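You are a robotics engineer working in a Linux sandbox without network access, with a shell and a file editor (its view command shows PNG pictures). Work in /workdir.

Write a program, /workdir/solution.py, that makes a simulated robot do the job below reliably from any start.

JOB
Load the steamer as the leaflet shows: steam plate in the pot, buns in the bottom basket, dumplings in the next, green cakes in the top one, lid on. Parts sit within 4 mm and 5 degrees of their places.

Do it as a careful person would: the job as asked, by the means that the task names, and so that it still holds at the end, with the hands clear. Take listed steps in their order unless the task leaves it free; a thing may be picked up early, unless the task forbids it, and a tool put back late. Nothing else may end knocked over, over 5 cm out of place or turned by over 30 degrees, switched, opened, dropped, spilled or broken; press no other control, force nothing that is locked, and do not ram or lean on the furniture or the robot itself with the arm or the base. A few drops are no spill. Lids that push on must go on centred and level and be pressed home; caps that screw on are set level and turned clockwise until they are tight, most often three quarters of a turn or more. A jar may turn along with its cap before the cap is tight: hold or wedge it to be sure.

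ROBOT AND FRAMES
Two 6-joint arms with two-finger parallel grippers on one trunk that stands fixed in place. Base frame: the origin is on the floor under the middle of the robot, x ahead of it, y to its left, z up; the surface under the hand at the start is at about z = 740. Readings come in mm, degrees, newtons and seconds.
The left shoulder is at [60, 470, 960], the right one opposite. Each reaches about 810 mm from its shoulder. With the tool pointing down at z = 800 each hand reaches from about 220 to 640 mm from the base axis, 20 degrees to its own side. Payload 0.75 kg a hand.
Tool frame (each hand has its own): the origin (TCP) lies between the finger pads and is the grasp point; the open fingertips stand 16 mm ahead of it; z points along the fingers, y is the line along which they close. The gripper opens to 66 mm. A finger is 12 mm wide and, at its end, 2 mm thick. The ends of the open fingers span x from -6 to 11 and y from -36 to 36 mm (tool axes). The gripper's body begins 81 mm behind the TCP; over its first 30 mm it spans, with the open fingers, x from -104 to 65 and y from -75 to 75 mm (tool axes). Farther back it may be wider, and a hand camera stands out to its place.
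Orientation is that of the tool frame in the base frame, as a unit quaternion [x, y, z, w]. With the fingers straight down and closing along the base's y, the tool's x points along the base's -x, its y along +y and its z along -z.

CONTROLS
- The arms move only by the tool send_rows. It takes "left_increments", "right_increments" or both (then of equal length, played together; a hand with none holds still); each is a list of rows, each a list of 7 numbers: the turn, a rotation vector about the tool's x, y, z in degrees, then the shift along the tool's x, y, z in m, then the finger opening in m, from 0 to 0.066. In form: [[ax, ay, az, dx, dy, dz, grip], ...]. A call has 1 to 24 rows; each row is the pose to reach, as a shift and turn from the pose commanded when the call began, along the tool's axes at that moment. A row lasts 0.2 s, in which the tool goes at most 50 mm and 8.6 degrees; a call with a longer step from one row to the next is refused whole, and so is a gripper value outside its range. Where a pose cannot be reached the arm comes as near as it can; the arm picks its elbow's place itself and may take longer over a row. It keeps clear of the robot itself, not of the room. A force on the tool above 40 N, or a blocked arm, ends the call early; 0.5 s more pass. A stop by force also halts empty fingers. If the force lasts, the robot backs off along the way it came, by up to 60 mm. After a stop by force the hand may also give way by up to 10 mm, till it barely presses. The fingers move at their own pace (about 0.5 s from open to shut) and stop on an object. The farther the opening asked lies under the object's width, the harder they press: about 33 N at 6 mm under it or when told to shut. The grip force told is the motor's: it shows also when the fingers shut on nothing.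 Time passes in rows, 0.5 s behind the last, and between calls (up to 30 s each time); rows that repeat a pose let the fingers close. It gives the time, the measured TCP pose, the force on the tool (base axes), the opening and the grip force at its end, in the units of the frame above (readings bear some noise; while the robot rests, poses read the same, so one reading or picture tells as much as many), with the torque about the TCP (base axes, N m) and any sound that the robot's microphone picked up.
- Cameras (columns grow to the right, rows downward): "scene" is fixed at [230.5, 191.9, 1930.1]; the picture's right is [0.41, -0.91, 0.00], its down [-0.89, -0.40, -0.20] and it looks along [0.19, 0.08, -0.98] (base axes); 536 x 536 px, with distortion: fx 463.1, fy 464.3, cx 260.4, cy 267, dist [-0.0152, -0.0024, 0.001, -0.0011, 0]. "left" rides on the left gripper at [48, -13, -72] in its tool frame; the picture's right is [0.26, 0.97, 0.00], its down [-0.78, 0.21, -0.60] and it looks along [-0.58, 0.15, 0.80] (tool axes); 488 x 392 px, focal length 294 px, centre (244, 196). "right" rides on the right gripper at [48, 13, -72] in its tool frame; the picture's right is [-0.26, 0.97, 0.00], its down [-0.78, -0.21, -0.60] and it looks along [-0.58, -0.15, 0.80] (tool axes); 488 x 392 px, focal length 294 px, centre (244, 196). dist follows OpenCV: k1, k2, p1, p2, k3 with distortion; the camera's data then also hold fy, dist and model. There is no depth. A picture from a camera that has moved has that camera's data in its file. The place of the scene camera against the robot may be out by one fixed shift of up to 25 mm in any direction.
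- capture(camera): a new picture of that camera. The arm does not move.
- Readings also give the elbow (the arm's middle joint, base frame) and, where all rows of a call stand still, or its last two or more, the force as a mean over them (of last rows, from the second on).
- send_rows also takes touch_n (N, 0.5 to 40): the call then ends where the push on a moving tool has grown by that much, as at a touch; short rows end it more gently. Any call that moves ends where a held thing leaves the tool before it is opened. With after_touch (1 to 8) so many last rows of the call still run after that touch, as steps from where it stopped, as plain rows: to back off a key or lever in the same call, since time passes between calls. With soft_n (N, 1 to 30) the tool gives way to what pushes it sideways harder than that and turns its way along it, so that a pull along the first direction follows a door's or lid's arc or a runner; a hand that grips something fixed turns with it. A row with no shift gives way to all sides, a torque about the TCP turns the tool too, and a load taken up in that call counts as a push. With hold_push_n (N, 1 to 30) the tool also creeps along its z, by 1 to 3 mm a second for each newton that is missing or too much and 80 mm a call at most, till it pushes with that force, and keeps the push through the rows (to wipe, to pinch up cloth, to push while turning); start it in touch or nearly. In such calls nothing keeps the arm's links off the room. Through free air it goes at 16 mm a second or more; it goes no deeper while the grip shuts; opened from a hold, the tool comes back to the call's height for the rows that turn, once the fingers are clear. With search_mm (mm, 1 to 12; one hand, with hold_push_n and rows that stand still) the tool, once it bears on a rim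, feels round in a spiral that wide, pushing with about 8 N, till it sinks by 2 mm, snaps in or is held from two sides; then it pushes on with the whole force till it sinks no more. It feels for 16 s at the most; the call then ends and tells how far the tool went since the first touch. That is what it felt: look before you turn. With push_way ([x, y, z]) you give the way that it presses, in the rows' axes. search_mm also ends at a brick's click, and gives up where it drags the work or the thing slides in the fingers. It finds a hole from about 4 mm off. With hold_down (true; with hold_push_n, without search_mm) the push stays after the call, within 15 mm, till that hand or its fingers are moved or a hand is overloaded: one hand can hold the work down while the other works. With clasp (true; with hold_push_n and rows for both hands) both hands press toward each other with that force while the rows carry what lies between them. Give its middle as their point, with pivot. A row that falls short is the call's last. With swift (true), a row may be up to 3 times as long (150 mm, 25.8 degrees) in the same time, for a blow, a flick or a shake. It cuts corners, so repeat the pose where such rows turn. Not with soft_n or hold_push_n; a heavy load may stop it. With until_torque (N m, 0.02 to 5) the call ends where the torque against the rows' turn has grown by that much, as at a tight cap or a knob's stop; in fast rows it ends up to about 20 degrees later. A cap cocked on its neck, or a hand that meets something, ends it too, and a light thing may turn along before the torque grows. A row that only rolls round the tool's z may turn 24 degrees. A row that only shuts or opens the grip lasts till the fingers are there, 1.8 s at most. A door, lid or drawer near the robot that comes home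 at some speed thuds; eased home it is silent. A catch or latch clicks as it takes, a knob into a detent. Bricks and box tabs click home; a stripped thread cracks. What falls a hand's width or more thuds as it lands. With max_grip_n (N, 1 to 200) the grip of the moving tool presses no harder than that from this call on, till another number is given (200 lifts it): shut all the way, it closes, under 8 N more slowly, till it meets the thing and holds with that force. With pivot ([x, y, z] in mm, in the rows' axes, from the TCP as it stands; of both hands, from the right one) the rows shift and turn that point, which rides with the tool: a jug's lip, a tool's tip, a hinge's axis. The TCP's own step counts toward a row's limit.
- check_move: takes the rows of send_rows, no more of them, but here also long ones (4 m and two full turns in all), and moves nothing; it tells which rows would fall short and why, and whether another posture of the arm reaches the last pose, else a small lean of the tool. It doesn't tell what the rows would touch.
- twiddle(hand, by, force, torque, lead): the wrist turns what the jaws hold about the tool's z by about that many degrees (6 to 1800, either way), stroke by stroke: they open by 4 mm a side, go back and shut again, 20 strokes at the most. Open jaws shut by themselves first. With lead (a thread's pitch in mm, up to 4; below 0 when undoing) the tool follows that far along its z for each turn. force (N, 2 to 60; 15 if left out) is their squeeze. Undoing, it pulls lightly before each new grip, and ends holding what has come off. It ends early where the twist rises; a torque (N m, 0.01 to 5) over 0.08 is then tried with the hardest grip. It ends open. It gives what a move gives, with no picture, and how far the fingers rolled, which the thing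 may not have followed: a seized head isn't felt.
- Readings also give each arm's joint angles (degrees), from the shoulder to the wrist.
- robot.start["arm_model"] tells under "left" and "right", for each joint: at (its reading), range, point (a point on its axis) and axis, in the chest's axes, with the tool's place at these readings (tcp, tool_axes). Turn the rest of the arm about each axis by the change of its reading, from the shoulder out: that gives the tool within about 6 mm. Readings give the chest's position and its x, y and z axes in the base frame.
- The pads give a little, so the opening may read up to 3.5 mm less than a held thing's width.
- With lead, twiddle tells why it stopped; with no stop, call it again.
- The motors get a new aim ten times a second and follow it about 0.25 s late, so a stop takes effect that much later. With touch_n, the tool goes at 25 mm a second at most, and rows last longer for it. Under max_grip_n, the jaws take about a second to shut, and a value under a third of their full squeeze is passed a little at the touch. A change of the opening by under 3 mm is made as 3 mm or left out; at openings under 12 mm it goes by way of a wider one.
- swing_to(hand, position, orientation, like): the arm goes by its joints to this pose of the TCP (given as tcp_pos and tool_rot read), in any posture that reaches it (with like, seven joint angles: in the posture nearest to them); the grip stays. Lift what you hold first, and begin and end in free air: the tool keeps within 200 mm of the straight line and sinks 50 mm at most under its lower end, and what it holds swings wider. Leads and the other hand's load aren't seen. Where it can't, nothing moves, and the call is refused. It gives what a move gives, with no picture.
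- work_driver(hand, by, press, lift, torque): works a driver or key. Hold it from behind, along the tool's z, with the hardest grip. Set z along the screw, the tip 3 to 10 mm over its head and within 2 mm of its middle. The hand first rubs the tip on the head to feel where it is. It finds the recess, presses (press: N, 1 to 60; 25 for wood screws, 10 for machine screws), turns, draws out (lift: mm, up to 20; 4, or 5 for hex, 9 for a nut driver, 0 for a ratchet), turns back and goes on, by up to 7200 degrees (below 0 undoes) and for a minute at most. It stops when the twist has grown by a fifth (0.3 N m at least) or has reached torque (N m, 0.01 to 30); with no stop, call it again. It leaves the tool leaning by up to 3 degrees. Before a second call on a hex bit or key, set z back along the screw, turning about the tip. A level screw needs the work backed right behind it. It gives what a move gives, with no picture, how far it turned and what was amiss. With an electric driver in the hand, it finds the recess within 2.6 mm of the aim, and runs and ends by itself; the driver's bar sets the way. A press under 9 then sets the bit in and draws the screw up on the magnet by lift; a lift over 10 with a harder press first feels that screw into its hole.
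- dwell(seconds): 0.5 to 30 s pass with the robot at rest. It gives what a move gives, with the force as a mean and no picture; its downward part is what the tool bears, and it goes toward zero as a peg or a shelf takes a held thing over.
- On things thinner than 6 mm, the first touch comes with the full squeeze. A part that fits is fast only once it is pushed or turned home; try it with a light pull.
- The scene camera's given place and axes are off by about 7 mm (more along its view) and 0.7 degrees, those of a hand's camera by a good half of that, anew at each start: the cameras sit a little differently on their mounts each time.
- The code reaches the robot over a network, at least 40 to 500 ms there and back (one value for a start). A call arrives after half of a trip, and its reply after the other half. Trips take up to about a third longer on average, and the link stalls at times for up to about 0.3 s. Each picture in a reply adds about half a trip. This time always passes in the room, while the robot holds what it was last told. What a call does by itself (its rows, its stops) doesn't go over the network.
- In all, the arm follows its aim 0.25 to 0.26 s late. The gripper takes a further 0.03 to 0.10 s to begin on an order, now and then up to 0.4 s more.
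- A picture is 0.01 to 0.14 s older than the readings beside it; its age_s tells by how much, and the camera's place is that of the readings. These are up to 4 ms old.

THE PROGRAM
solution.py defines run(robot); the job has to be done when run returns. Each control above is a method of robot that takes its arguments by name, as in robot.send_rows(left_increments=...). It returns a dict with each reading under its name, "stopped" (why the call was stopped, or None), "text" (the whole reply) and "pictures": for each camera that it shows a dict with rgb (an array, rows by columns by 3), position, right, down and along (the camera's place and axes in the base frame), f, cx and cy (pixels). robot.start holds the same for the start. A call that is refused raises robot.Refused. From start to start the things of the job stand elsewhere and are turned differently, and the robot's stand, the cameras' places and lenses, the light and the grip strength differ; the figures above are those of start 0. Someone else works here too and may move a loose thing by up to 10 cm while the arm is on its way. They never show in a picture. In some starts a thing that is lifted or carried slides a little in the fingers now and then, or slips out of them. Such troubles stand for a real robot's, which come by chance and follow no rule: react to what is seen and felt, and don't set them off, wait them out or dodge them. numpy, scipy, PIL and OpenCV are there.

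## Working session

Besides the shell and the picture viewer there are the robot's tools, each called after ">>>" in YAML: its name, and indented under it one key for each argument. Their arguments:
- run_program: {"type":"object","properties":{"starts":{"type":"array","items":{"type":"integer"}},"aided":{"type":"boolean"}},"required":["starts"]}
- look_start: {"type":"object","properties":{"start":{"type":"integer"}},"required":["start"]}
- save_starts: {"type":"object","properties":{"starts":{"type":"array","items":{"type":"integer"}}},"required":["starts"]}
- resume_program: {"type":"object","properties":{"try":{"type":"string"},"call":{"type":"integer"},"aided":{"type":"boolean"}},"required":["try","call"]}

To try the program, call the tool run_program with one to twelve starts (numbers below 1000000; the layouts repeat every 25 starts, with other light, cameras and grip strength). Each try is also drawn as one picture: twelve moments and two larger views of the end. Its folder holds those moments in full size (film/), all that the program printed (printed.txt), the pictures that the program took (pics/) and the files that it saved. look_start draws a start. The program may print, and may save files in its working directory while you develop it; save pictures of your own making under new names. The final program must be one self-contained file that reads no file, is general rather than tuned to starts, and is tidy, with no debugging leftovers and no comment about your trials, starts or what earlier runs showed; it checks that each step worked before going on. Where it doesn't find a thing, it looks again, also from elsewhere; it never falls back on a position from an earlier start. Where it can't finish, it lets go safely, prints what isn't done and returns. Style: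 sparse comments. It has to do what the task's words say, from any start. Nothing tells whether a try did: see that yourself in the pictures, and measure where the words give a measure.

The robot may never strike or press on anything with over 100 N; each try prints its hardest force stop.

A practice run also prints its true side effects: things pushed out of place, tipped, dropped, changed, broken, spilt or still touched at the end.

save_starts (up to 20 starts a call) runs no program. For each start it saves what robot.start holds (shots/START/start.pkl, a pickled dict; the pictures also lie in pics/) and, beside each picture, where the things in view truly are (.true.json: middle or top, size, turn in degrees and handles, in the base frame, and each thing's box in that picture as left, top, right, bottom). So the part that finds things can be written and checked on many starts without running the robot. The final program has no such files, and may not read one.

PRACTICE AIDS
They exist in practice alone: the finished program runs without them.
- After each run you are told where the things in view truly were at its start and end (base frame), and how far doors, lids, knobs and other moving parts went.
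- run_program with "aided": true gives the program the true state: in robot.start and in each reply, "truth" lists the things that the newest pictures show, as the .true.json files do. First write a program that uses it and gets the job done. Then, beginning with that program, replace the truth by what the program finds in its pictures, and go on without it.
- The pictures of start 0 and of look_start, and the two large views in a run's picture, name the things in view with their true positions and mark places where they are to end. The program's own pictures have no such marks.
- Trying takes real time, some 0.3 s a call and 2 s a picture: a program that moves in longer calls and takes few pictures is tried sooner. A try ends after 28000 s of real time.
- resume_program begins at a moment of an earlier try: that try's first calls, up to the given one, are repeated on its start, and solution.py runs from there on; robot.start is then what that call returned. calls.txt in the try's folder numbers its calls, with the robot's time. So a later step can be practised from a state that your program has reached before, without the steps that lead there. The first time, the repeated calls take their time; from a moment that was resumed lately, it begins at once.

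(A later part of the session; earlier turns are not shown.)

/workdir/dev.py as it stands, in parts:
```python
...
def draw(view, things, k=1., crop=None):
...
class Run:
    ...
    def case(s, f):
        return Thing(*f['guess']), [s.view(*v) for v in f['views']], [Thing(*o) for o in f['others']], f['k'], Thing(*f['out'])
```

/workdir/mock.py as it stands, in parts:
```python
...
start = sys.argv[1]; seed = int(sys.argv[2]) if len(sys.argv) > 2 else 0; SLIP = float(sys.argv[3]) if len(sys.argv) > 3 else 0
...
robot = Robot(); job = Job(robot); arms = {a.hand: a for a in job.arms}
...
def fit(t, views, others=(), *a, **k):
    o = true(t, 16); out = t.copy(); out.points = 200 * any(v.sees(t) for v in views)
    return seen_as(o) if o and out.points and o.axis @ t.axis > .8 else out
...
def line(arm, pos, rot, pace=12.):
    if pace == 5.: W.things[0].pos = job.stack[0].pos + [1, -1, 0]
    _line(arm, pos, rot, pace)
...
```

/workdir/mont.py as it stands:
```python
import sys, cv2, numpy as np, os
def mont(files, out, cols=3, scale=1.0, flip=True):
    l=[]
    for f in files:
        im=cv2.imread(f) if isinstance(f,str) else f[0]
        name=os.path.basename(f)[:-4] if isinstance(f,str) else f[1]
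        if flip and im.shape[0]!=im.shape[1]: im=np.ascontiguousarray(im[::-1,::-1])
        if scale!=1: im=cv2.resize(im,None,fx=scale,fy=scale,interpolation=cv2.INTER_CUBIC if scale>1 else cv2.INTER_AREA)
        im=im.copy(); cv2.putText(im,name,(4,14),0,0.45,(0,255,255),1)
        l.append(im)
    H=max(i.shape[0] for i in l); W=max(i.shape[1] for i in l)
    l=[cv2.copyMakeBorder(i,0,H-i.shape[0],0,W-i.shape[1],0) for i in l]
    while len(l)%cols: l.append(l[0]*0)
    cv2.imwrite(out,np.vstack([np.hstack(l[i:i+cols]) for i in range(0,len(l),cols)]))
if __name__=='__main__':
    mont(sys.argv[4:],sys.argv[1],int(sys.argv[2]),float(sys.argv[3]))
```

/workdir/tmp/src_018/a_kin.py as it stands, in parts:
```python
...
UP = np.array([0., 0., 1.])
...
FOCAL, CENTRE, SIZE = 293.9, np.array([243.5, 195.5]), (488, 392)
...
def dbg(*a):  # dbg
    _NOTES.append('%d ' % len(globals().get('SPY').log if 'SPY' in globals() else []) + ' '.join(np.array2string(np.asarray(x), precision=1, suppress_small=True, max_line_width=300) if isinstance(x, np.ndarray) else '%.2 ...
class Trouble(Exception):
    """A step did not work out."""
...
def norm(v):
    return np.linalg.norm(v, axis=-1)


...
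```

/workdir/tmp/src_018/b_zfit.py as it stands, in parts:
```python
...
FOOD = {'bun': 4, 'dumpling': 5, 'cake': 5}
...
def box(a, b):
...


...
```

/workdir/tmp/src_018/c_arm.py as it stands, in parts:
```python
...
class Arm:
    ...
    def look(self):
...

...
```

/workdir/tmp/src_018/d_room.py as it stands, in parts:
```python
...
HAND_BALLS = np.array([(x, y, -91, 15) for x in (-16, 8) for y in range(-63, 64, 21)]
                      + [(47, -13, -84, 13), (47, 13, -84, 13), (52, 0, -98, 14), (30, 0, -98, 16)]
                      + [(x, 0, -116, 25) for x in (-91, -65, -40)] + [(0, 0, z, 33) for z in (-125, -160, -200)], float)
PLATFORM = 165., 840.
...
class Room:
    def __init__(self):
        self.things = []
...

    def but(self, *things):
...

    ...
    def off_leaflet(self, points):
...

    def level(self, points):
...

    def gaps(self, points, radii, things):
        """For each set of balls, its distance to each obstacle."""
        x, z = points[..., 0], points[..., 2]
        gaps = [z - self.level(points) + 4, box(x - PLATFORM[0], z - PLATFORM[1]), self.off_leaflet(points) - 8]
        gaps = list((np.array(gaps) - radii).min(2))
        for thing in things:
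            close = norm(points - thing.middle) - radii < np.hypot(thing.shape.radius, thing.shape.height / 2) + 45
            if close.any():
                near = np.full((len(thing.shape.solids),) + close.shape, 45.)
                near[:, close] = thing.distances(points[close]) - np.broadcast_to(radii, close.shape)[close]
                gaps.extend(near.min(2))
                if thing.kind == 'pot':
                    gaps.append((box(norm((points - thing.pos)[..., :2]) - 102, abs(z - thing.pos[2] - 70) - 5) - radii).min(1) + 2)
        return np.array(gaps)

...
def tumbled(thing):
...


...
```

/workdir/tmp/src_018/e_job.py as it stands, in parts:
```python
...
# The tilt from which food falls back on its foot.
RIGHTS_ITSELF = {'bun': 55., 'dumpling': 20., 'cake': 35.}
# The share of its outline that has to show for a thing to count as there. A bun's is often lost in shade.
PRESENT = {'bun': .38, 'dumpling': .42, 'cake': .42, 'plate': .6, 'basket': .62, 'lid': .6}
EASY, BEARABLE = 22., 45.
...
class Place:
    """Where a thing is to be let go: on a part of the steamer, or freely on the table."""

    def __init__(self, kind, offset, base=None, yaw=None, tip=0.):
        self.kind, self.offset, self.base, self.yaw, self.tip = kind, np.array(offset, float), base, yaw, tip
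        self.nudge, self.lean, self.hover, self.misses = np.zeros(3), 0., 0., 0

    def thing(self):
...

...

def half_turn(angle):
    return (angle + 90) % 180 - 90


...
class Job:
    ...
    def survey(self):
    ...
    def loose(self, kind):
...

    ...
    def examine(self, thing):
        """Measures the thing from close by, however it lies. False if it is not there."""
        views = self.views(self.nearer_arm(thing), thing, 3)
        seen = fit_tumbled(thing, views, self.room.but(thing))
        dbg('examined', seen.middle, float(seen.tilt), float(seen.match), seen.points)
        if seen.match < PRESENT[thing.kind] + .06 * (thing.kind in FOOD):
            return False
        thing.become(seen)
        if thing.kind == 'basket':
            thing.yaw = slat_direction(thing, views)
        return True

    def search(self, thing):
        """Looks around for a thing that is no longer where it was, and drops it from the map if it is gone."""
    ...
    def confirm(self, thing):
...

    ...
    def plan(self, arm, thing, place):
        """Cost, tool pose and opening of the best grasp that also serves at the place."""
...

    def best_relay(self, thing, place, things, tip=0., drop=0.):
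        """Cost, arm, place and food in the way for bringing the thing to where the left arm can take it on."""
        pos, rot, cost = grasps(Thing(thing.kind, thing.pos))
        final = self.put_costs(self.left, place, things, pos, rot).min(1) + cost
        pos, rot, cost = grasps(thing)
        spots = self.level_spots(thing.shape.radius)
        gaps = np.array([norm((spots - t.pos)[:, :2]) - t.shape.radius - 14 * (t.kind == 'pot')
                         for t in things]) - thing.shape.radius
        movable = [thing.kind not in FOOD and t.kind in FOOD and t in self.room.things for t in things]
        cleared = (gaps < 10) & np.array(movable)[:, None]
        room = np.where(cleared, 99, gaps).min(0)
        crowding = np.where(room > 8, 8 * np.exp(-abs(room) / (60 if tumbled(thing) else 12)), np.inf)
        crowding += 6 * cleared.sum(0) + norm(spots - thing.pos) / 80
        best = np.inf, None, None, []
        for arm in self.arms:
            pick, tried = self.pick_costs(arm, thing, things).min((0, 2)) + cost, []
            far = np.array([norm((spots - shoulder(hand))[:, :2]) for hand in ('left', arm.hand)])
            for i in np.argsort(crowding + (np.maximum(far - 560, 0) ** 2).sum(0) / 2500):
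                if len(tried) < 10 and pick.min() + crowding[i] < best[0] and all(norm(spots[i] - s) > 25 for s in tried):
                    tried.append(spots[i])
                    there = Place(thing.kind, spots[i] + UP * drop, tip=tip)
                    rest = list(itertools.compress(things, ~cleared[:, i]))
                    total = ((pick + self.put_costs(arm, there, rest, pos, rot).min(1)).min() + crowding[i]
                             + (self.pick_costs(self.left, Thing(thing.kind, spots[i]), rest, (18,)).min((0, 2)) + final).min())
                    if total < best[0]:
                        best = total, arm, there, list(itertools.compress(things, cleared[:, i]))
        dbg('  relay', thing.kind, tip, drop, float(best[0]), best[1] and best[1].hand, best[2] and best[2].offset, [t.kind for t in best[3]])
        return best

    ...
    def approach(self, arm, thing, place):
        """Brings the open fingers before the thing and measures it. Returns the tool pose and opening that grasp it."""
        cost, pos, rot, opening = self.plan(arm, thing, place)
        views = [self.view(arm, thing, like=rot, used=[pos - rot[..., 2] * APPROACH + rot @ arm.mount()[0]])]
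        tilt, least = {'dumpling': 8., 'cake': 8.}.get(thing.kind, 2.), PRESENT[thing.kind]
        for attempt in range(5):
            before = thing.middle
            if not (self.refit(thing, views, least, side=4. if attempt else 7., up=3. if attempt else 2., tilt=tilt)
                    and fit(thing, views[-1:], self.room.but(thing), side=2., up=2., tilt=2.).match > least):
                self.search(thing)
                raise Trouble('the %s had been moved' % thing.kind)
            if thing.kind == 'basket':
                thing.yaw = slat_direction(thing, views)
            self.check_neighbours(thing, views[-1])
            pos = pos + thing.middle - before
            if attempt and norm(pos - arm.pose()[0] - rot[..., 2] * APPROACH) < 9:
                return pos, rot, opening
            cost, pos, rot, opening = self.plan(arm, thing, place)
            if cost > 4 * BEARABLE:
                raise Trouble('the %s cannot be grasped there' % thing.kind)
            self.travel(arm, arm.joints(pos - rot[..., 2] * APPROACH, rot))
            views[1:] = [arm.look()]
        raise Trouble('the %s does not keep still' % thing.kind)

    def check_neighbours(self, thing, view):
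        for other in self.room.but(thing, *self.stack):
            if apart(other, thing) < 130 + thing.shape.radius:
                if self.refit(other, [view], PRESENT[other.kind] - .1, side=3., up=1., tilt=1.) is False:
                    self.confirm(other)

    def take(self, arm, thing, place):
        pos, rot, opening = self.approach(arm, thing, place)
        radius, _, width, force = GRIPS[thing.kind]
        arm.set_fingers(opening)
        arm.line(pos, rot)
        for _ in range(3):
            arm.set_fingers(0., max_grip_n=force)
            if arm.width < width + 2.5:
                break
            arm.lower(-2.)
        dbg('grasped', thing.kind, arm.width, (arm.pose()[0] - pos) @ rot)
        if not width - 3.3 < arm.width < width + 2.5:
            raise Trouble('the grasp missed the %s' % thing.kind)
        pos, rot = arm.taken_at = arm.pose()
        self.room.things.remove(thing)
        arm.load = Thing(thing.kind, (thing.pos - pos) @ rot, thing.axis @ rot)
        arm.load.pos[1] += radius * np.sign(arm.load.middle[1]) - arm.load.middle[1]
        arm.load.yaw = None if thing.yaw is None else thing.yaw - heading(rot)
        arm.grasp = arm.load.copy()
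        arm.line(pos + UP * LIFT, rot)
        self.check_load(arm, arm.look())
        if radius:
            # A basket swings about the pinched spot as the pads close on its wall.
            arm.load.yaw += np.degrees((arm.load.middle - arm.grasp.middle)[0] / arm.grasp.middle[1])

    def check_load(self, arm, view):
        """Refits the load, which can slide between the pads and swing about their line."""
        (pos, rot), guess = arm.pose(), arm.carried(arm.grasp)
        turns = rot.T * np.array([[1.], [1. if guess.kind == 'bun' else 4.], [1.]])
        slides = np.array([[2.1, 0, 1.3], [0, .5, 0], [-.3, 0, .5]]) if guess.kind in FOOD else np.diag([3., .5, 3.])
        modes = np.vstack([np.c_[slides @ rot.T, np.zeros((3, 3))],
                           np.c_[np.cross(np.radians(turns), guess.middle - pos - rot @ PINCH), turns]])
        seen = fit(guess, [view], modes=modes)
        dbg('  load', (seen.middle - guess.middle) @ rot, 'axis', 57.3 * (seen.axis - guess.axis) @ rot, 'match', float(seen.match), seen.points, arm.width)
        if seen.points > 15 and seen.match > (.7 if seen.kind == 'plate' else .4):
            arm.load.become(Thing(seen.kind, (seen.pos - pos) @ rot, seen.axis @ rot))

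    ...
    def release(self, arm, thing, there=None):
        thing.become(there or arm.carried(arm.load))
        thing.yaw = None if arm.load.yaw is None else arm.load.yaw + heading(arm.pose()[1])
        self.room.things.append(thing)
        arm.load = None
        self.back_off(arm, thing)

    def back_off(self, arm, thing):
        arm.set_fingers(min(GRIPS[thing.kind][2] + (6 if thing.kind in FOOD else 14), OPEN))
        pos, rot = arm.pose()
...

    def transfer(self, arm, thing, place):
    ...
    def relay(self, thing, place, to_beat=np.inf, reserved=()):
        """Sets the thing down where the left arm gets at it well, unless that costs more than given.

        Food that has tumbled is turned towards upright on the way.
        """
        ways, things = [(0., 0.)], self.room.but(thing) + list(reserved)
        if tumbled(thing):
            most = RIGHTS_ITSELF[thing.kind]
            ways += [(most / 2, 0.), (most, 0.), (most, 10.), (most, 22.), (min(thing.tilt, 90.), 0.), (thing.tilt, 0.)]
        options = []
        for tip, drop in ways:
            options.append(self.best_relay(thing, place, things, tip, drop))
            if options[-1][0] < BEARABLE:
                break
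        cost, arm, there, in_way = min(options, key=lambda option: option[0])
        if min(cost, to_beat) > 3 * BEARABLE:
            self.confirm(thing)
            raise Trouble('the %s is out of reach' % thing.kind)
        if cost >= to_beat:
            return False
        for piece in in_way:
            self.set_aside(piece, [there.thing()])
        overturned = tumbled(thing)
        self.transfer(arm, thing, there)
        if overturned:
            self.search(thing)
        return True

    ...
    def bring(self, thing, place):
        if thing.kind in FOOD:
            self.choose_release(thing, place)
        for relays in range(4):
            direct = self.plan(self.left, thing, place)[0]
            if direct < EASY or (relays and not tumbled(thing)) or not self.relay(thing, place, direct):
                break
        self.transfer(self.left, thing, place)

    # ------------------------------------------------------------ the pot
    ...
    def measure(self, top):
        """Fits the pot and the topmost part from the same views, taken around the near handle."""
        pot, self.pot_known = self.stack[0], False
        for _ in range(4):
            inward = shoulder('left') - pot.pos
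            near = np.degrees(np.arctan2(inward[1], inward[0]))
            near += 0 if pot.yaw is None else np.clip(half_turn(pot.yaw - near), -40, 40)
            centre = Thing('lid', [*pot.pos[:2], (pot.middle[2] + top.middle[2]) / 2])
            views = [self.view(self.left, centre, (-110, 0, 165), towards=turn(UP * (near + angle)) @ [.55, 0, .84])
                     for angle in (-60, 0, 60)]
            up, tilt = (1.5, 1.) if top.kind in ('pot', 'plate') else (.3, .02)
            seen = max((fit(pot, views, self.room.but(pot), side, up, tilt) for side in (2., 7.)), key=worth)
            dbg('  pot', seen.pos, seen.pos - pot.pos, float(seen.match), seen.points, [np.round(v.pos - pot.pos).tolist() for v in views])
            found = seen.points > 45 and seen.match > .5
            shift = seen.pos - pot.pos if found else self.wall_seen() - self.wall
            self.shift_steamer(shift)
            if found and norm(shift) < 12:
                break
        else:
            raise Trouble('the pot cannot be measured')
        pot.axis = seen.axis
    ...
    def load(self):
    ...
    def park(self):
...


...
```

```bash
cd /workdir && cat dev.py; cat mock.py | head -150; cat probes/settle.py
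```

```text
"""Offline helpers: load the sources and recorded runs."""
import glob, pickle, json, sys, os, time
import numpy as np, cv2
np.set_printoptions(precision=2, suppress=True, linewidth=200)
from mont import mont
SRC = sorted(glob.glob('/workdir/src/[a-y]_*.py'))
for _f in SRC: exec(compile(open(_f).read(), _f, 'exec'))
def loadlog(run):
    log = pickle.load(open(f'{run}/log.pkl', 'rb'))
    files = [f for f in sorted(glob.glob(f'{run}/pics/*.png'), key=lambda f: int(os.path.basename(f).split('_')[0])) if not os.path.basename(f).startswith('000')]
    caps = [e for e in log if e[0] == 'capture']
    for e, f in zip(caps, files):
        assert e[1]['camera'] in f
        e[2]['pictures'][e[1]['camera']]['file'] = f
    return log
def withrgb(p):
    return dict(p, rgb=np.ascontiguousarray(cv2.imread(p['file'])[..., ::-1]))
class Fake:
    def __init__(s, log): s.start = log[0][2]
def survey(run):
    log = loadlog(run); out = {}
    for h in ('left', 'right'):
        a = Arm(Fake(log), h)
        out[h] = a, [View(a, withrgb(e[2]['pictures'][h])) for e in log if e[0] == 'capture' and e[1]['camera'] == h]
    truth = {(t['name'], tuple(t['centre'])): t for e in log for t in e[2].get('truth') or []}
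    return out, list(truth.values())
def draw(view, things, k=1., crop=None):
    im = cv2.resize(view.rgb[..., ::-1], None, fx=k, fy=k, interpolation=cv2.INTER_CUBIC).copy()
    for t in things:
        if unit(t.middle - view.pos) @ view.axes[:, 2] < .3: continue
        for pts, col, own in curves(t, view):
            px = view.project(pts); ok = sample(view.free, px) > .9
            if ok.any(): ok[ok] = ~hidden(pts[ok], view.pos, [o for o in things if o is not t] + [t] * own)
            for p in (px[ok] + .5) * k - .5: cv2.circle(im, tuple((p * 16).astype(int)), 14, (255, 0, 255) if col else (0, 255, 255), -1, cv2.LINE_AA, 4)
    if crop is not None:
        c = ((view.project(crop[0][None])[0] + .5) * k).astype(int); r = crop[1]
        im = cv2.getRectSubPix(im, (2 * r, 2 * r), tuple(map(float, c)))
    return np.ascontiguousarray(im[::-1, ::-1])
KIND = lambda n: [k for k in ('pot', 'plate', 'basket', 'lid', 'bun', 'dumpling', 'cake', 'board') if k in n][0]
class End(BaseException): pass
class Replay:
    class Refused(Exception): pass
    def __init__(s, run, stop=None):
        s.log = loadlog(run); s.start = s.log[0][2]; s.i = 1; s.stop = stop or len(s.log)
    def __getattr__(s, name):
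        def call(**k):
            if s.i >= s.stop or s.log[s.i][0] != name: raise End('%d %s' % (s.i, name))
            r = dict(s.log[s.i][2]); s.i += 1
            if 'refused' in r: raise s.Refused(r['refused'])
            if r.get('pictures'): r['pictures'] = {h: withrgb(p) for h, p in r['pictures'].items()}
            return r
        return call
def replay(run, stop=None, fn='load'):
    r = Replay(run, stop); job = Job(r)
    try: getattr(job, fn)()
    except End as e: print('end', e)
    except Trouble as e: print('trouble', e)
    return job
def spy_fits(run, stop=None):
    """Replays a run; returns job and list of (call index, guess, views, others, kwargs, result)."""
    global fit
    r = Replay(run, stop); job = Job(r); fits = []; real = fit
    def spy(thing, views, others=(), **k):
        out = real(thing, views, others, **k); fits.append((r.i, thing.copy(), list(views), [o.copy() for o in others], k, out)); return out
    fit = spy
    try: job.load()
    except (End, Trouble) as e: print('end', e)
    fit = real
    return job, fits
class Run:
    def __init__(s, run):
        s.name = run; s.log = loadlog(run); d = pickle.load(open(run + '/fits.pkl', 'rb')); s.fits = d['fits']; s.arms = {}
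        for h, (cal, shift, grey) in d['arms'].items():
            a = s.arms[h] = Arm(Fake(s.log), h); a.cal, a.shift, a.grey = cal, shift, grey
        s.first = next(i for i, e in enumerate(s.log) if e[0] == 'capture' and e[1]['camera'] == 'right')
    def view(s, index, hand=None, width=None):
        hand = s.log[index][1]['camera']; a = s.arms[hand]
        a.width = width or next(e[2][hand + '_gripper_width'] for e in s.log[index::-1] if hand + '_gripper_width' in e[2])
        v = View(a, withrgb(s.log[index][2]['pictures'][hand])); v.index = index; return v
    def case(s, f):
        return Thing(*f['guess']), [s.view(*v) for v in f['views']], [Thing(*o) for o in f['others']], f['k'], Thing(*f['out'])
"""Kinematic stand-in for the simulator, to exercise the job's logic. usage: mock.py start [seed slip]"""
import sys, dev
from dev import *
start = sys.argv[1]; seed = int(sys.argv[2]) if len(sys.argv) > 2 else 0; SLIP = float(sys.argv[3]) if len(sys.argv) > 3 else 0
rng = np.random.default_rng(seed)
things, board, leaflet, extent, first = pickle.load(open('tmp/map_%s.pkl' % start, 'rb'))
def make():
    out = []
    for k, p, a, y in things: t = Thing(k, p, a); t.yaw = y; out.append(t)
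    return out
W = Room(); W.things, W.board, W.leaflet = make(), board, leaflet
W.things[0].yaw = -30. if start != '13' else -3.
def fall(t, random=False):
    m = t.middle; tilt = t.tilt
    if t.kind in FOOD:
        if random: tilt = rng.choice([0, 90, 180] if t.kind != 'bun' else [0, 180]); t.axis = circle(36)[rng.integers(36)]; m = m + rng.normal(size=3) * 15
        side = unit(t.axis * [1, 1, 0])
        lim = {'bun': (70, 70), 'dumpling': (35, 140), 'cake': (50, 125)}[t.kind]
        t.axis = UP if tilt < lim[0] else -UP if tilt >= lim[1] else side
    else: t.axis = UP
    z = W.level(m)
    for o in W.things:
        d = norm((o.pos - m)[:2])
        if o is not t and o.kind not in FOOD and d < o.shape.radius and o.pos[2] < m[2]:
            z = max(z, o.pos[2] + (SEAT.get((t.kind, o.kind), 0) if t.kind not in FOOD else {'basket': 12, 'lid': 24}.get(o.kind, 3)))
    t.pos = m - t.axis * t.shape.height / 2
    t.pos = t.pos + UP * (z - t.put(t.shape.dome if t.kind in FOOD else t.shape.skin)[:, 2].min())
class Robot:
    class Refused(Exception): pass
    start = first; calls = 0; worst = 0
    def __init__(s): s.held = {}; s.w = dict(left=66., right=66.)
    def reply(s, stopped=None):
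        s.calls += 1; return dict(stopped=stopped)
    def swing_to(s, hand, position, orientation):
        s.q[hand] = s.cmd[hand] = inverse(hand, np.array(position), Rot.from_quat(orientation).as_matrix()); return s.reply()
    def send_rows(s, max_grip_n=None, **k):
        (name, rows), = k.items(); h = name.split('_')[0]; p0, r0 = forward(h, s.cmd[h]); assert len(rows) <= 24
        for row in np.array(rows):
            p, r = p0 + r0 @ row[3:6] * 1000, r0 @ turn(row[:3]); s.q[h] = s.cmd[h] = inverse(h, p, r)
            if h in s.held:
                t, lp, la, ly = s.held[h]; t.pos, t.axis = p + r @ lp, r @ la
                if ly is not None: t.yaw = ly + heading(r)
                if row[6] > .001: del s.held[h]; t.pos = t.pos + rng.normal(size=3) * .9; fall(t)
                elif rng.random() < SLIP:
                    del s.held[h]; fall(t, True); s.w[h] = 0; print('   (slip %s -> %s tilt %.0f)' % (t.kind, t.middle.round(), t.tilt)); return s.reply('stopped: the held thing left the tool; x')
            if h not in s.held:
                if row[6] < .001 and s.w[h] > 0:
                    s.w[h] = 0
                    for t in W.things[1:]:
                        rad, hh, w, _ = GRIPS[t.kind]; rel = p + r @ PINCH - t.pos - t.axis * hh
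                        if abs(norm(rel) - rad) < 7: s.held[h] = t, (t.pos - p) @ r, t.axis @ r, None if t.yaw is None else t.yaw - heading(r); s.w[h] = w - .5; break
                elif row[6] > .001: s.w[h] = row[6] * 1000
            load = s.held[h][0] if h in s.held else None
            g = W.gaps(*body(arms[h], s.q[h][None], max(s.w[h], 12)), W.but(load)).min()
            if g < -3.5: print('   (hand gap %.1f at %s)' % (g, p.round()))
        return s.reply()
robot = Robot(); job = Job(robot); arms = {a.hand: a for a in job.arms}
robot.q = {h: a.q for h, a in arms.items()}; robot.cmd = dict(robot.q)
def note(arm, reply): arm.q, arm.width = robot.q[arm.hand], robot.w[arm.hand]
Arm.note = note; Arm.play = lambda arm, q: (np.zeros(6), np.zeros(6))
class Shot:
    def __init__(s, arm): s.pos = arm.camera(arm.q)[0]; s.axes = arm.camera(arm.q)[1]; robot.calls += 1
    def sees(s, t): return unit(t.middle - s.pos) @ s.axes[:, 2] > .75 and norm(t.middle - s.pos) < 600
Arm.look = lambda arm: Shot(arm)
def true(t, reach):
    c = [o for o in W.things if o.kind == t.kind and norm(o.middle - t.middle) < reach]
    return min(c, key=lambda o: norm(o.middle - t.middle)) if c else None
def seen_as(o):
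    t = o.copy(); t.match, t.points = .8, 200; return t
def fit(t, views, others=(), *a, **k):
    o = true(t, 16); out = t.copy(); out.points = 200 * any(v.sees(t) for v in views)
    return seen_as(o) if o and out.points and o.axis @ t.axis > .8 else out
def fit_tumbled(t, views, others): return seen_as(true(t, 16)) if true(t, 16) else t.copy()
def detect(kind, views, others, levels=(TABLE,), most=1):
    return [seen_as(o) for o in W.things if o.kind == kind and any(v.sees(o) for v in views) and not any(clash(o, k) for k in others) and (o.pos[2] < 790 or abs(o.middle[2] - np.array(levels) - 15).min() < 20)][:most]
dev.fit, dev.fit_tumbled, dev.detect = fit, fit_tumbled, detect
dev.slat_direction = lambda t, v: true(t, 16).yaw; dev.handle_direction = lambda t, v: W.things[0].yaw
dev.red_wall = lambda v, pot: W.things[0].pos + [-14, -58, 40]
_line = Arm.line
def line(arm, pos, rot, pace=12.):
    if pace == 5.: W.things[0].pos = job.stack[0].pos + [1, -1, 0]
    _line(arm, pos, rot, pace)
Arm.line = line
def survey():
    for a in job.arms: a.swing(job.rest(a))
    r = job.room; r.things, r.board, r.leaflet, r.extent = make(), board, leaflet, extent; job.stack = r.things[:1]
job.survey = survey
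t0 = time.time()
try: job.load(); job.park()
except Trouble as e: print('STOPPED', e)
finally: open('tmp/mock_%s.txt' % start, 'w').write('\n'.join(n for n in dev._NOTES if '   follow' not in n and '   route' not in n))
puts = [float(n.split()[-1]) for n in dev._NOTES if ' put ' in n]
print(start, 'left', job.to_do, 'calls', robot.calls, 'transfers', sum('TRANSFER' in n for n in dev._NOTES), 'worst puts', sorted(puts)[-3:], '%.0fs' % (time.time() - t0))
def run(robot):
    job = Job(robot); a = job.left
    # fingers are around a dumpling: squeeze hard, let go
    a.aim = a.q
    a.set_fingers(0., max_grip_n=200); print('squeezed', a.width, robot.dwell(seconds=1)['left_grasp_force'])
    a.set_fingers(60.)
    p, r = a.pose(); a.line(p + UP * 80, r); a.swing(a.q)
    for k, d in enumerate([(0, 0, 60), (0, 0, -45), (40, 60, 50), (0, 0, -45), (-40, 30, 50), (0, 0, -45), (0, 30, 50), (0, 0, -45), (3, 0, 0), (0, 0, 3)]):
        p, r = a.pose(); a.line(p + d, r); out = [a.pose()[0] - p - d]
        for n in range(3):
            q = a.pose()[0]
            if n < 2: a.note(robot.dwell(seconds=1.))
            else: a.set_fingers(40. + 20 * (k % 2), max_grip_n=4)
            out.append(a.pose()[0] - q)
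        print(d, *[np.round(o, 1) for o in out])
```

```bash
cd /workdir && grep -v '   follow\|   route\|  lies\|SEATED\|   basket\|  lean\|refit dumpling \[[45][0-9][0-9]... 1[0-9][0-9]... 90' runs/018_start47/notes.txt | awk '$1>=578' | cut -c1-130 | head -120; cat tmp/c6.py
```

```text
       [ 0.00729908,  0.99997336]]), array([ 75.55643463, 255.24508667])) leaflet (array([-0.86497556, -0.06309961,  0.49783102]),
578 grasped dumpling 34.70 [ 5.   0.1 -2.5]
579 failed: the dumpling slipped out of the fingers
581 SEARCH dumpling [282.9 104.7 748. ]
587 found [303.6 100.  767.1] 93.78 0.59 106
593 examined [303.5 100.2 767.4] 87.01 0.53 184
597   refit dumpling [543.2 115.3 904.2] [-0.4  0.2  0.2] tilt 0.49 match 0.68 136
597   refit dumpling [569.  159.6 904.4] [-0.3 -0.1  0.2] tilt 0.21 match 0.72 133
597   refit dumpling [492.2 126.7 904.7] [0.2 0.1 0. ] tilt 0.97 match 0.65 119
597   plan left dumpling grasp 16 yaw 300.00 cost 6.98 39.53
597   relay dumpling 0.00 0.00 14.15 left [294.  96. 748.] []
597 TRANSFER left dumpling [313.8  88.9 766.6] [294.  96. 748.] 0.00
597   plan left dumpling grasp 25 yaw 130.00 cost 4.98 6.90
600   refit dumpling [301.6 100.7 766.3] [-1.9  0.5 -1.1] tilt 79.34 match 0.47 48
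600   plan left dumpling grasp 25 yaw 120.00 cost 4.13 6.05
602   refit dumpling [301.3 100.8 765.5] [-0.3  0.1 -0.8] tilt 81.14 match 0.35 116
602 SEARCH dumpling [311.1  89.  763.5]
608 found [302.9  99.8 766.5] 88.50 0.56 170
614 examined [303.4 100.9 768. ] 86.00 0.47 204
618 found [303.8 100.5 768.4] 88.45 0.58 306
624 examined [304.1 100.  767.6] 96.17 0.56 187
624 failed: the dumpling had been moved
628   refit dumpling [543.5 115.5 904.7] [0.3 0.3 0.5] tilt 0.50 match 0.65 136
628   refit dumpling [569.1 159.3 905. ] [ 0.1 -0.2  0.5] tilt 1.24 match 0.66 136
628   refit dumpling [492.3 126.6 905. ] [ 0.2 -0.   0.3] tilt 0.25 match 0.63 136
628   plan left dumpling grasp 16 yaw 300.00 cost 9.14 64.83
628   relay dumpling 0.00 0.00 19.91 left [294. 132. 748.] []
628 TRANSFER left dumpling [314.3  88.8 769.3] [294. 132. 748.] 0.00
628   plan left dumpling grasp 23 yaw 150.00 cost 9.39 12.21
631   refit dumpling [302.  101.3 766.8] [-2.1  1.3 -0.8] tilt 80.37 match 0.51 48
631   plan left dumpling grasp 27 yaw 130.00 cost 2.97 5.79
633   refit dumpling [301.7 101.4 765.3] [-0.3  0.1 -1.6] tilt 81.95 match 0.42 104
633 SEARCH dumpling [311.9  90.1 764.3]
637 found [303.  100.1 766.9] 89.24 0.67 96
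643 examined [303.8 100.2 767.7] 88.86 0.58 184
643 failed: the dumpling had been moved
647   refit dumpling [543.5 115.2 904.2] [-0.2 -0.4 -0.3] tilt 0.34 match 0.65 136
647   refit dumpling [568.9 159.6 904.4] [-0.4  0.2 -0.5] tilt 0.61 match 0.72 132
647   refit dumpling [492.1 126.7 904.7] [-0.4  0.  -0.2] tilt 1.21 match 0.66 118
647   plan left dumpling grasp 16 yaw 300.00 cost 9.42 42.49
647   relay dumpling 0.00 0.00 14.53 left [294. 132. 748.] []
647 TRANSFER left dumpling [314.3  89.1 767.4] [294. 132. 748.] 0.00
647   plan left dumpling grasp 24 yaw 130.00 cost 4.03 6.84
650   refit dumpling [302.3 100.6 766.9] [-1.5  0.5 -0.8] tilt 80.29 match 0.48 48
650   plan left dumpling grasp 27 yaw 120.00 cost 3.05 5.87
652   refit dumpling [303.5  99.9 766.5] [ 1.2 -0.8 -0.4] tilt 92.85 match 0.48 97
657 grasped dumpling 34.40 [1.4 0.5 0.6]
659   load [0.8 0.1 0.6] axis [-0.4 -0.1  2.1] match 0.25 31 34.40
659   put 3344.31
659 failed: the dumpling cannot be put down as it is held
663 SEARCH dumpling [304.   98.7 748. ]
667 found [307.4 103.5 764.7] 90.65 0.57 102
673 examined [308.7 102.5 766.7] 93.35 0.54 145
677   refit dumpling [543.8 115.1 904.5] [0.3 0.6 0.2] tilt 0.48 match 0.64 129
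677   refit dumpling [569.7 158.9 904.2] [ 0.8  0.  -0.3] tilt 0.24 match 0.64 131
677   refit dumpling [492.5 125.8 904. ] [ 0.4 -0.3 -0.8] tilt 0.85 match 0.61 136
677   plan left dumpling grasp 17 yaw 300.00 cost 28.79 61.02
677   relay dumpling 0.00 0.00 15.39 left [294. 132. 748.] []
677 TRANSFER left dumpling [319.1  91.4 767.6] [294. 132. 748.] 0.00
677   plan left dumpling grasp 25 yaw 130.00 cost 4.94 7.76
680   refit dumpling [305.2 104.8 764.2] [-3.5  2.3 -2.6] tilt 81.57 match 0.46 48
680   plan left dumpling grasp 27 yaw 120.00 cost 3.92 6.73
682   refit dumpling [306.9 103.5 764. ] [ 1.7 -1.3 -0.1] tilt 89.25 match 0.43 102
687 grasped dumpling 35.10 [ 2.6 -1.3 -2.6]
689   load [-0.2  0.5 -0. ] axis [ 1.4  0.  -3.9] match 0.37 34 35.10
689   put 32.98
692   load [-0.1  0.  -0.2] axis [ 1.4  0.  -4. ] match 0.26 33 35.10
694   load [0.2 0.3 0.3] axis [-0.1  0.3  0.5] match 0.26 33 35.10
695   down [ 3.9 -4.4 16.4] 1.64
696 failed: something is in the way of the dumpling
701 SEARCH dumpling [310.  104.3 748. ]
705 found [309.8 101.1 766.3] 90.16 0.62 102
711 examined [310.5  99.8 766.1] 99.87 0.51 153
715   refit dumpling [543.8 114.8 904.4] [-0.1 -0.1 -0.1] tilt 0.18 match 0.68 130
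715   refit dumpling [570.  158.7 903.9] [ 0.2  0.  -0.3] tilt 0.84 match 0.65 128
715   refit dumpling [492.7 125.5 904. ] [ 0.1  0.  -0. ] tilt 0.48 match 0.67 136
715   plan left dumpling grasp 14 yaw 310.00 cost 4.24 69.61
715   relay dumpling 0.00 0.00 20.95 left [294. 132. 748.] []
715 TRANSFER left dumpling [320.9  88.9 768.8] [294. 132. 748.] 0.00
715   plan left dumpling grasp 24 yaw 150.00 cost 10.50 13.31
718   refit dumpling [310.4 100.5 765.4] [-0.1  0.7 -0.7] tilt 98.50 match 0.56 48
718   plan left dumpling grasp 24 yaw 150.00 cost 11.14 13.96
722   refit dumpling [310.5 100.3 766.6] [ 0.1 -0.2  1.2] tilt 97.01 match 0.41 104
722 SEARCH dumpling [320.3  89.1 767.7]
728 found [310.1 100.4 767.5] 89.76 0.68 102
734 examined [310.5 101.3 767.5] 88.52 0.56 185
734 failed: the dumpling had been moved
738   refit dumpling [543.3 115.3 904.7] [-0.5 -0.3  0.1] tilt 0.22 match 0.64 136
738   refit dumpling [569.2 159.7 904.7] [-0.8  0.1  0.6] tilt 0.56 match 0.73 133
738   refit dumpling [492.2 126.6 905.1] [-0.5  0.2  0.9] tilt 0.67 match 0.68 119
738   plan left dumpling grasp 16 yaw 300.00 cost 7.39 40.45
738   relay dumpling 0.00 0.00 14.69 left [294.  96. 748.] []
738 TRANSFER left dumpling [320.1  89.6 767.1] [294.  96. 748.] 0.00
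738   plan left dumpling grasp 23 yaw 120.00 cost 5.43 7.35
741   refit dumpling [307.7 102.8 764.6] [-2.8  1.5 -2.9] tilt 79.85 match 0.51 48
741   plan left dumpling grasp 25 yaw 120.00 cost 4.67 6.58
743   refit dumpling [308.5 102.2 764.7] [ 0.8 -0.6  0.2] tilt 82.35 match 0.41 116
743 SEARCH dumpling [316.9  91.  761.9]
747 found [309.4 100.8 765. ] 90.42 0.58 102
753 examined [310.6 101.2 767.1] 88.59 0.57 184
753 failed: the dumpling had been moved
757   refit dumpling [543.7 115.2 904.5] [ 0.3 -0.  -0.2] tilt 0.31 match 0.66 136
757   refit dumpling [569.4 159.6 904.5] [ 0.3  0.1 -0.2] tilt 0.78 match 0.75 133
757   refit dumpling [492.1 126.5 905. ] [-0.1  0.1 -0. ] tilt 0.87 match 0.65 119
757   plan left dumpling grasp 16 yaw 300.00 cost 7.51 39.94
757   relay dumpling 0.00 0.00 14.76 left [294.  96. 748.] []
757 TRANSFER left dumpling [320.2  89.4 766.8] [294.  96. 748.] 0.00
757   plan left dumpling grasp 23 yaw 120.00 cost 5.52 7.44
760   refit dumpling [307.8 103.3 764.9] [-2.8  2.1 -2.2] tilt 80.38 match 0.49 48
760   plan left dumpling grasp 26 yaw 120.00 cost 4.69 6.61
762   refit dumpling [308.8 102.2 765.3] [ 1.  -1.1  0.4] tilt 83.84 match 0.41 116
762 SEARCH dumpling [317.2  91.5 762.4]
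766 found [309.4 100.9 765.8] 90.11 0.63 102
772 examined [310.6 101.2 767.3] 88.66 0.56 185
772 failed: the dumpling had been moved
776   refit dumpling [543.6 115.  904.3] [ 0.  -0.2 -0.2] tilt 0.57 match 0.64 136
776   refit dumpling [569.  159.5 904.6] [-0.3 -0.1  0.1] tilt 0.10 match 0.69 133
776   refit dumpling [492.2 126.5 904.9] [ 0.2 -0.1 -0.1] tilt 0.57 match 0.67 120
776   plan left dumpling grasp 16 yaw 300.00 cost 7.43 40.08
776   relay dumpling 0.00 0.00 14.75 left [294.  96. 748.] []
import sys; sys.path.insert(0,'/workdir')
from dev import *
R=Run('runs/'+sys.argv[1]); a,b=int(sys.argv[2]),int(sys.argv[3]); kind=sys.argv[4]
ims=[]
for f in R.fits:
    if a<=f['call']<=b and f['guess'][0]==kind and f['by'].split('<')[0] in ('check_load','approach'):
        g,v,o,k,out=R.case(f)
        T=[t for t in R.log[v[-1].index][2].get('truth') or [] if kind in t['name']]
        t=min(T,key=lambda t:norm(t['centre']-out.middle)) if T else None
        print(f['call'],f['by'],'%.2f'%f['match'],f['points'],out.middle,out.axis,t and (t['centre'],t['tilt'],t['yaw']))
        ims.append(cv2.resize(draw(v[-1],[out],1.5,(out.middle,200)),(400,400)))
while len(ims)%4: ims.append(ims[0]*0)
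cv2.imwrite('tmp/x.png',np.vstack([np.hstack(ims[i:i+4]) for i in range(0,len(ims),4)]))
for i in range(a,b):
    e=R.log[i]; T=[t for t in e[2].get('truth') or [] if kind in t['name']]
    if 'left_tcp_pos' in e[2] and T:
        t=min(T,key=lambda t:norm(np.array(t['centre'])-e[2]['left_tcp_pos'])); print(i,e[2]['left_tcp_pos'],e[2]['left_gripper_width'],e[2]['left_grasp_force'],t['centre'],t['tilt'],t['yaw'])
```

```bash
cd /workdir && cat > tmp/c7.py <<'E'
import sys; sys.path.insert(0,'/workdir')
from dev import *
R=Run('runs/'+sys.argv[1]); kind=sys.argv[2]; calls=[int(c) for c in sys.argv[3:]]
ims=[]
for c in calls:
    fs=[f for f in R.fits if f['call']==c and f['guess'][0]==kind]
    f=max(fs,key=lambda f:f['points']*(f['match']-.3)); g,v,o,k,out=R.case(f)
    for w in v[-3:]:
        s=norm(w.pos-out.middle)/FOCAL
        ims.append(cv2.resize(draw(w,[out],s*5,(out.middle,150)),(300,300)))
while len(ims)%4: ims.append(ims[0]*0)
cv2.imwrite('tmp/x.png',np.vstack([np.hstack(ims[i:i+4]) for i in range(0,len(ims),4)]))
E
python3 tmp/c7.py 018_start47 dumpling 448 643 602 409
```

```text
(no output)
```

View /workdir/tmp/x.png

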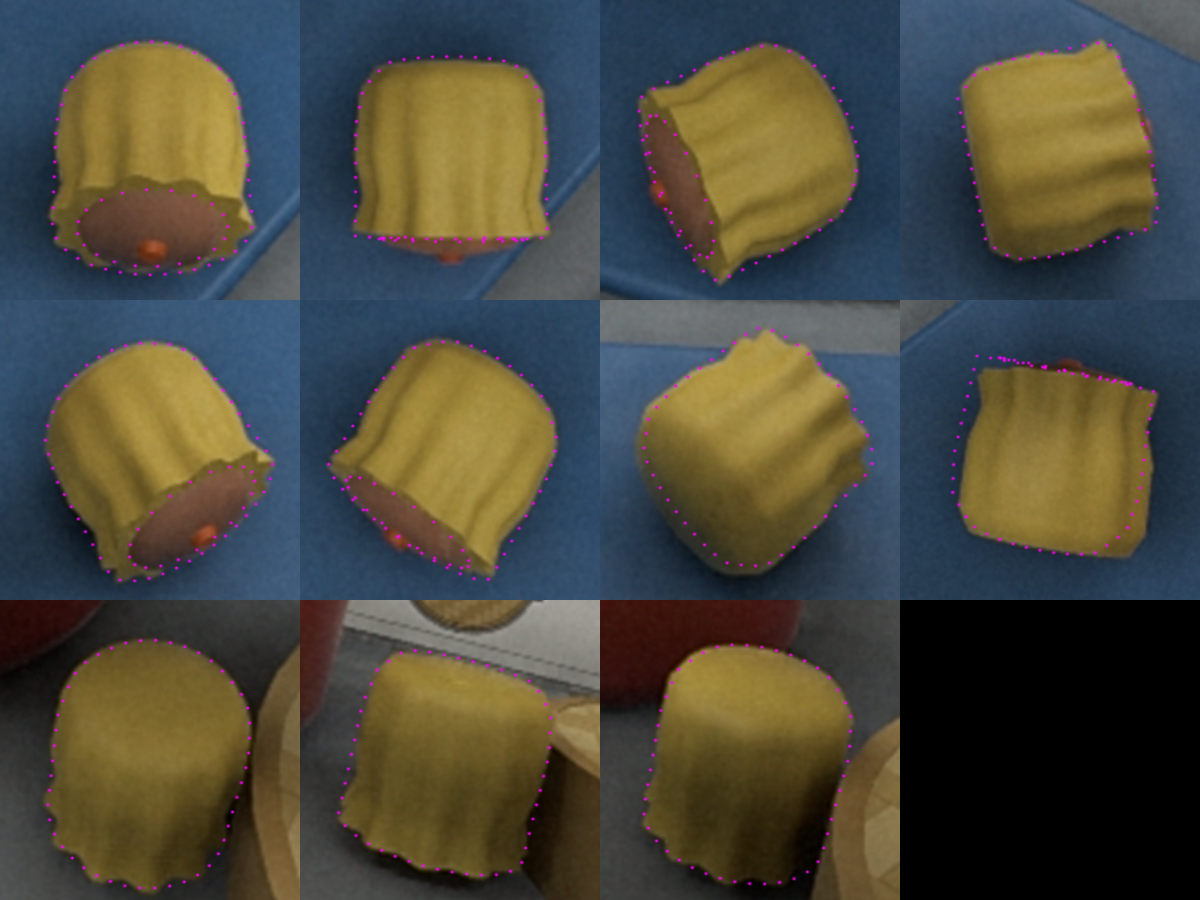

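```bash
cd /workdir && python3 - <<'E'
import re
def sub(f, a, b, n=1):
    s = open(f).read(); assert s.count(a) >= 1, a; assert n == 0 or s.count(a) == n, (a, s.count(a)); open(f, 'w').write(s.replace(a, b))
d, e = 'src/d_room.py', 'src/e_job.py'
sub(d, "(52, 0, -98, 14), (30, 0, -98, 16)]", "(53, 0, -95, 14), (30, 0, -98, 16)]")
sub(d, "gaps = [z - self.level(points) + 4, box(x - PLATFORM[0], z - PLATFORM[1]), self.off_leaflet(points) - 8]",
       "gaps = [z - self.level(points) + np.where(radii > 0, -10, 4),\n                box(x - PLATFORM[0], z - PLATFORM[1]), self.off_leaflet(points) - 8]")
sub(e, "RIGHTS_ITSELF = {'bun': 55., 'dumpling': 20., 'cake': 35.}", "RIGHTS_ITSELF = {'bun': 55., 'dumpling': 28., 'cake': 50.}")
sub(e, """    def __init__(self, kind, offset, base=None, yaw=None, tip=0.):
        self.kind, self.offset, self.base, self.yaw, self.tip = kind, np.array(offset, float), base, yaw, tip
        self.nudge, self.lean, self.hover, self.misses = np.zeros(3), 0., 0., 0
""", """    def __init__(self, kind, offset, base=None, tip=0., hover=0.):
        self.kind, self.offset, self.base, self.tip, self.hover = kind, np.array(offset, float), base, tip, hover
        self.yaw, self.nudge, self.lean, self.misses = None, np.zeros(3), 0., 0
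""")
sub(e, """def half_turn(angle):""", """def presence(thing):
    return PRESENT[thing.kind] - .12 * tumbled(thing)


def half_turn(angle):""")
sub(e, "if seen.match < PRESENT[thing.kind] + .06 * (thing.kind in FOOD):", "if seen.match < presence(seen) + .06 * (thing.kind in FOOD):")
sub(e, "tilt, least = {'dumpling': 8., 'cake': 8.}.get(thing.kind, 2.), PRESENT[thing.kind]",
       "tilt, least = 8. if thing.kind in ('dumpling', 'cake') and not tumbled(thing) else 2., presence(thing)")
sub(e, "PRESENT[other.kind] - .1, side=3.", "presence(other) - .1, side=3.")
sub(e, "def best_relay(self, thing, place, things, tip=0., drop=0.):", "def best_relay(self, thing, place, things, tip, hover):")
sub(e, "there = Place(thing.kind, spots[i] + UP * drop, tip=tip)", "there = Place(thing.kind, spots[i], None, tip, hover)")
sub(e, "dbg('  relay', thing.kind, tip, drop,", "dbg('  relay', thing.kind, tip, hover,")
sub(e, "self.check_load(arm, arm.look())", "self.check_load(arm)", 3)
sub(e, '''    def check_load(self, arm, view):
        """Refits the load, which can slide between the pads and swing about their line."""
''', '''    def check_load(self, arm):
        """Refits the load, which can slide between the pads and swing about their line."""
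        if arm.grasp.axis[2] > -.5:  # held from below or from the side, only to be turned over
            return
''')
sub(e, "seen = fit(guess, [view], modes=modes)", "seen = fit(guess, [arm.look()], modes=modes)")
sub(e, """                self.back_off(arm, thing)
            return
        if not slipped:""", """                self.back_off(arm, thing)
                self.confirm(thing)
            return
        if not slipped:""")
sub(e, """        ways, things = [(0., 0.)], self.room.but(thing) + list(reserved)
        if tumbled(thing):
            most = RIGHTS_ITSELF[thing.kind]
            ways += [(most / 2, 0.), (most, 0.), (most, 10.), (most, 22.), (min(thing.tilt, 90.), 0.), (thing.tilt, 0.)]
        options = []
        for tip, drop in ways:
            options.append(self.best_relay(thing, place, things, tip, drop))
            if options[-1][0] < BEARABLE:
                break
        cost, arm, there, in_way = min(options, key=lambda option: option[0])
""", """        ways, things = [(0., 0., 0.)], self.room.but(thing) + list(reserved)
        if tumbled(thing):
            # Each way is an extra cost, the tilt that is left and the height of the release.
            most = RIGHTS_ITSELF[thing.kind]
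            ways = [(0., most / 2, 0.), (4., most, 0.), (14., most, 10.), (28., most, 22.)]
            ways += [(35., 105., 0.)] * (thing.tilt > 135) + [(70., thing.tilt, 0.)]
        options = [(np.inf,) * 5]
        for extra, tip, hover in ways:
            if options[0][0] > extra + 12:
                option = self.best_relay(thing, place, things, tip, hover)
                options = sorted(options + [(extra + option[0], *option)], key=lambda option: option[0])
        _, cost, arm, there, in_way = options[0]
""")
sub(e, """        for relays in range(4):
            direct = self.plan(self.left, thing, place)[0]
            if direct < EASY or (relays and not tumbled(thing)) or not self.relay(thing, place, direct):
                break
        self.transfer(self.left, thing, place)
""", """        for _ in range(4):
            if tumbled(thing):
                self.relay(thing, place)
        if tumbled(thing):
            raise Trouble('the %s does not stand up' % thing.kind)
        direct = self.plan(self.left, thing, place)[0]
        if direct > EASY:
            self.relay(thing, place, direct)
        self.transfer(self.left, thing, place)
""")
E
cat > probes/tumble.py <<'E'


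def run(robot):
    job = Job(robot); job.survey()
    def true(t):
        T = [x for e in SPY.log[-3:] for x in e[2].get('truth') or [] if t.kind in x['name']]
        x = min(T, key=lambda x: norm(np.array(x['centre']) - t.middle)); return '%s/%.0f d%.0f' % (x['tilt'], t.tilt, norm(np.array(x['centre']) - t.middle))
    lists = [[('dumpling', 90), ('cake', 90, 170), ('dumpling', 36), ('bun', 90, 170), ('cake', 60), ('dumpling', 90, 165)],
             [('cake', 90), ('dumpling', 90, 165), ('bun', 75), ('dumpling', 90), ('cake', 90, 170), ('dumpling', 42)],
             [('dumpling', 90), ('bun', 95, 170), ('cake', 70), ('dumpling', 90), ('cake', 95, 170), ('dumpling', 90)]]
    used = []
    for kind, *tips in lists[int(abs(robot.start['left_tcp_pos'][0]) * 10) % 3]:
        t = min([x for x in job.loose(kind) if x not in used], key=lambda x: x.tilt + job.dice.uniform(0, 20)); used.append(t)
        final = Place(kind, UP * 200, job.stack[0]); out = [kind]
        try:
            for tip in tips:
                if tip > 120 and (t.tilt < 40 or t.tilt > 130): break
                opts = [job.best_relay(t, final, job.room.but(t), tip, h) for h in (2., 12.)]
                cost, arm, there, _ = opts[opts[0][0] > 40]
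                job.transfer(arm, t, there); job.search(t); out.append('tip%d:%s' % (tip, true(t)))
        except Trouble as e: out.append('(%s)' % e)
        out.append('|')
        for k in range(5):
            if not tumbled(t) or t not in job.room.things: break
            try:
                job.relay(t, final); n = [n for n in _NOTES if 'TRANSFER' in n][-1].split(); out.append('%s@%s %s:%s' % (n[2][0], n[0], n[-1], true(t)))
            except Trouble as e: out.append('(%s)' % e)
        print(*out)
    job.park()
E
./build.sh tumble.py && echo ok; (timeout 560 python3 mock.py 13 3 0.004 2>&1 | tail -25)
```

```text
ok
   (slip cake -> [410.  64. 758.] tilt 0)
trying again: the cake slipped out of the fingers
   (slip basket -> [585. 293. 855.] tilt 0)
trying again: the basket slipped out of the fingers
   (slip bun -> [428. 223. 764.] tilt 180)
trying again: a bun is gone from its place
STOPPED the buns could not be laid in their places
13 left ['buns', 'middle basket', 'dumplings', 'top basket', 'cakes', 'lid'] calls 332 transfers 7 worst puts [3.24, 4.83, 7.6] 30s
```

```bash
cd /workdir && tail -12 tmp/mock_13.txt | cut -c1-150; python3 - <<'E'
import pickle, numpy as np
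t=pickle.load(open('/workdir/tmp/map_13.pkl','rb'))[0]
print([(k,p.round().tolist()) for k,p,a,y in t if np.linalg.norm(p[:2]-[428,223])<130])
E
```

```text
0 grasped bun 48.50 [ 0. -0. -0.]
0   load [ 0.  0. -0.] axis [-0. -0.  0.] match 0.80 200 48.50
0   put 7.60
0 failed: the bun slipped out of the fingers
0 SEARCH bun [447.2 223.  748. ]
0   basket [0. 0. 0.] 0.80 200
0   refit bun [611.3 263.5 857.1] [0. 0. 0.] tilt 0.00 match 0.80 200
0 SEATED basket [-1.5  1.2  0. ] pot [-1.5  1.2] 0.22 0.00 4
0 STOCK bun 1 left
0 STOCK bun 1 right
0 STOCK bun 1 left
0 STOCK bun 1 right
[('bun', [457.0, 202.0, 747.0]), ('bun', [378.0, 201.0, 749.0]), ('bun', [456.0, 281.0, 747.0]), ('bun', [377.0, 280.0, 748.0]), ('dumpling', [379.0, 129.0, 747.0]), ('dumpling', [457.0, 131.0, 747.0])]
```

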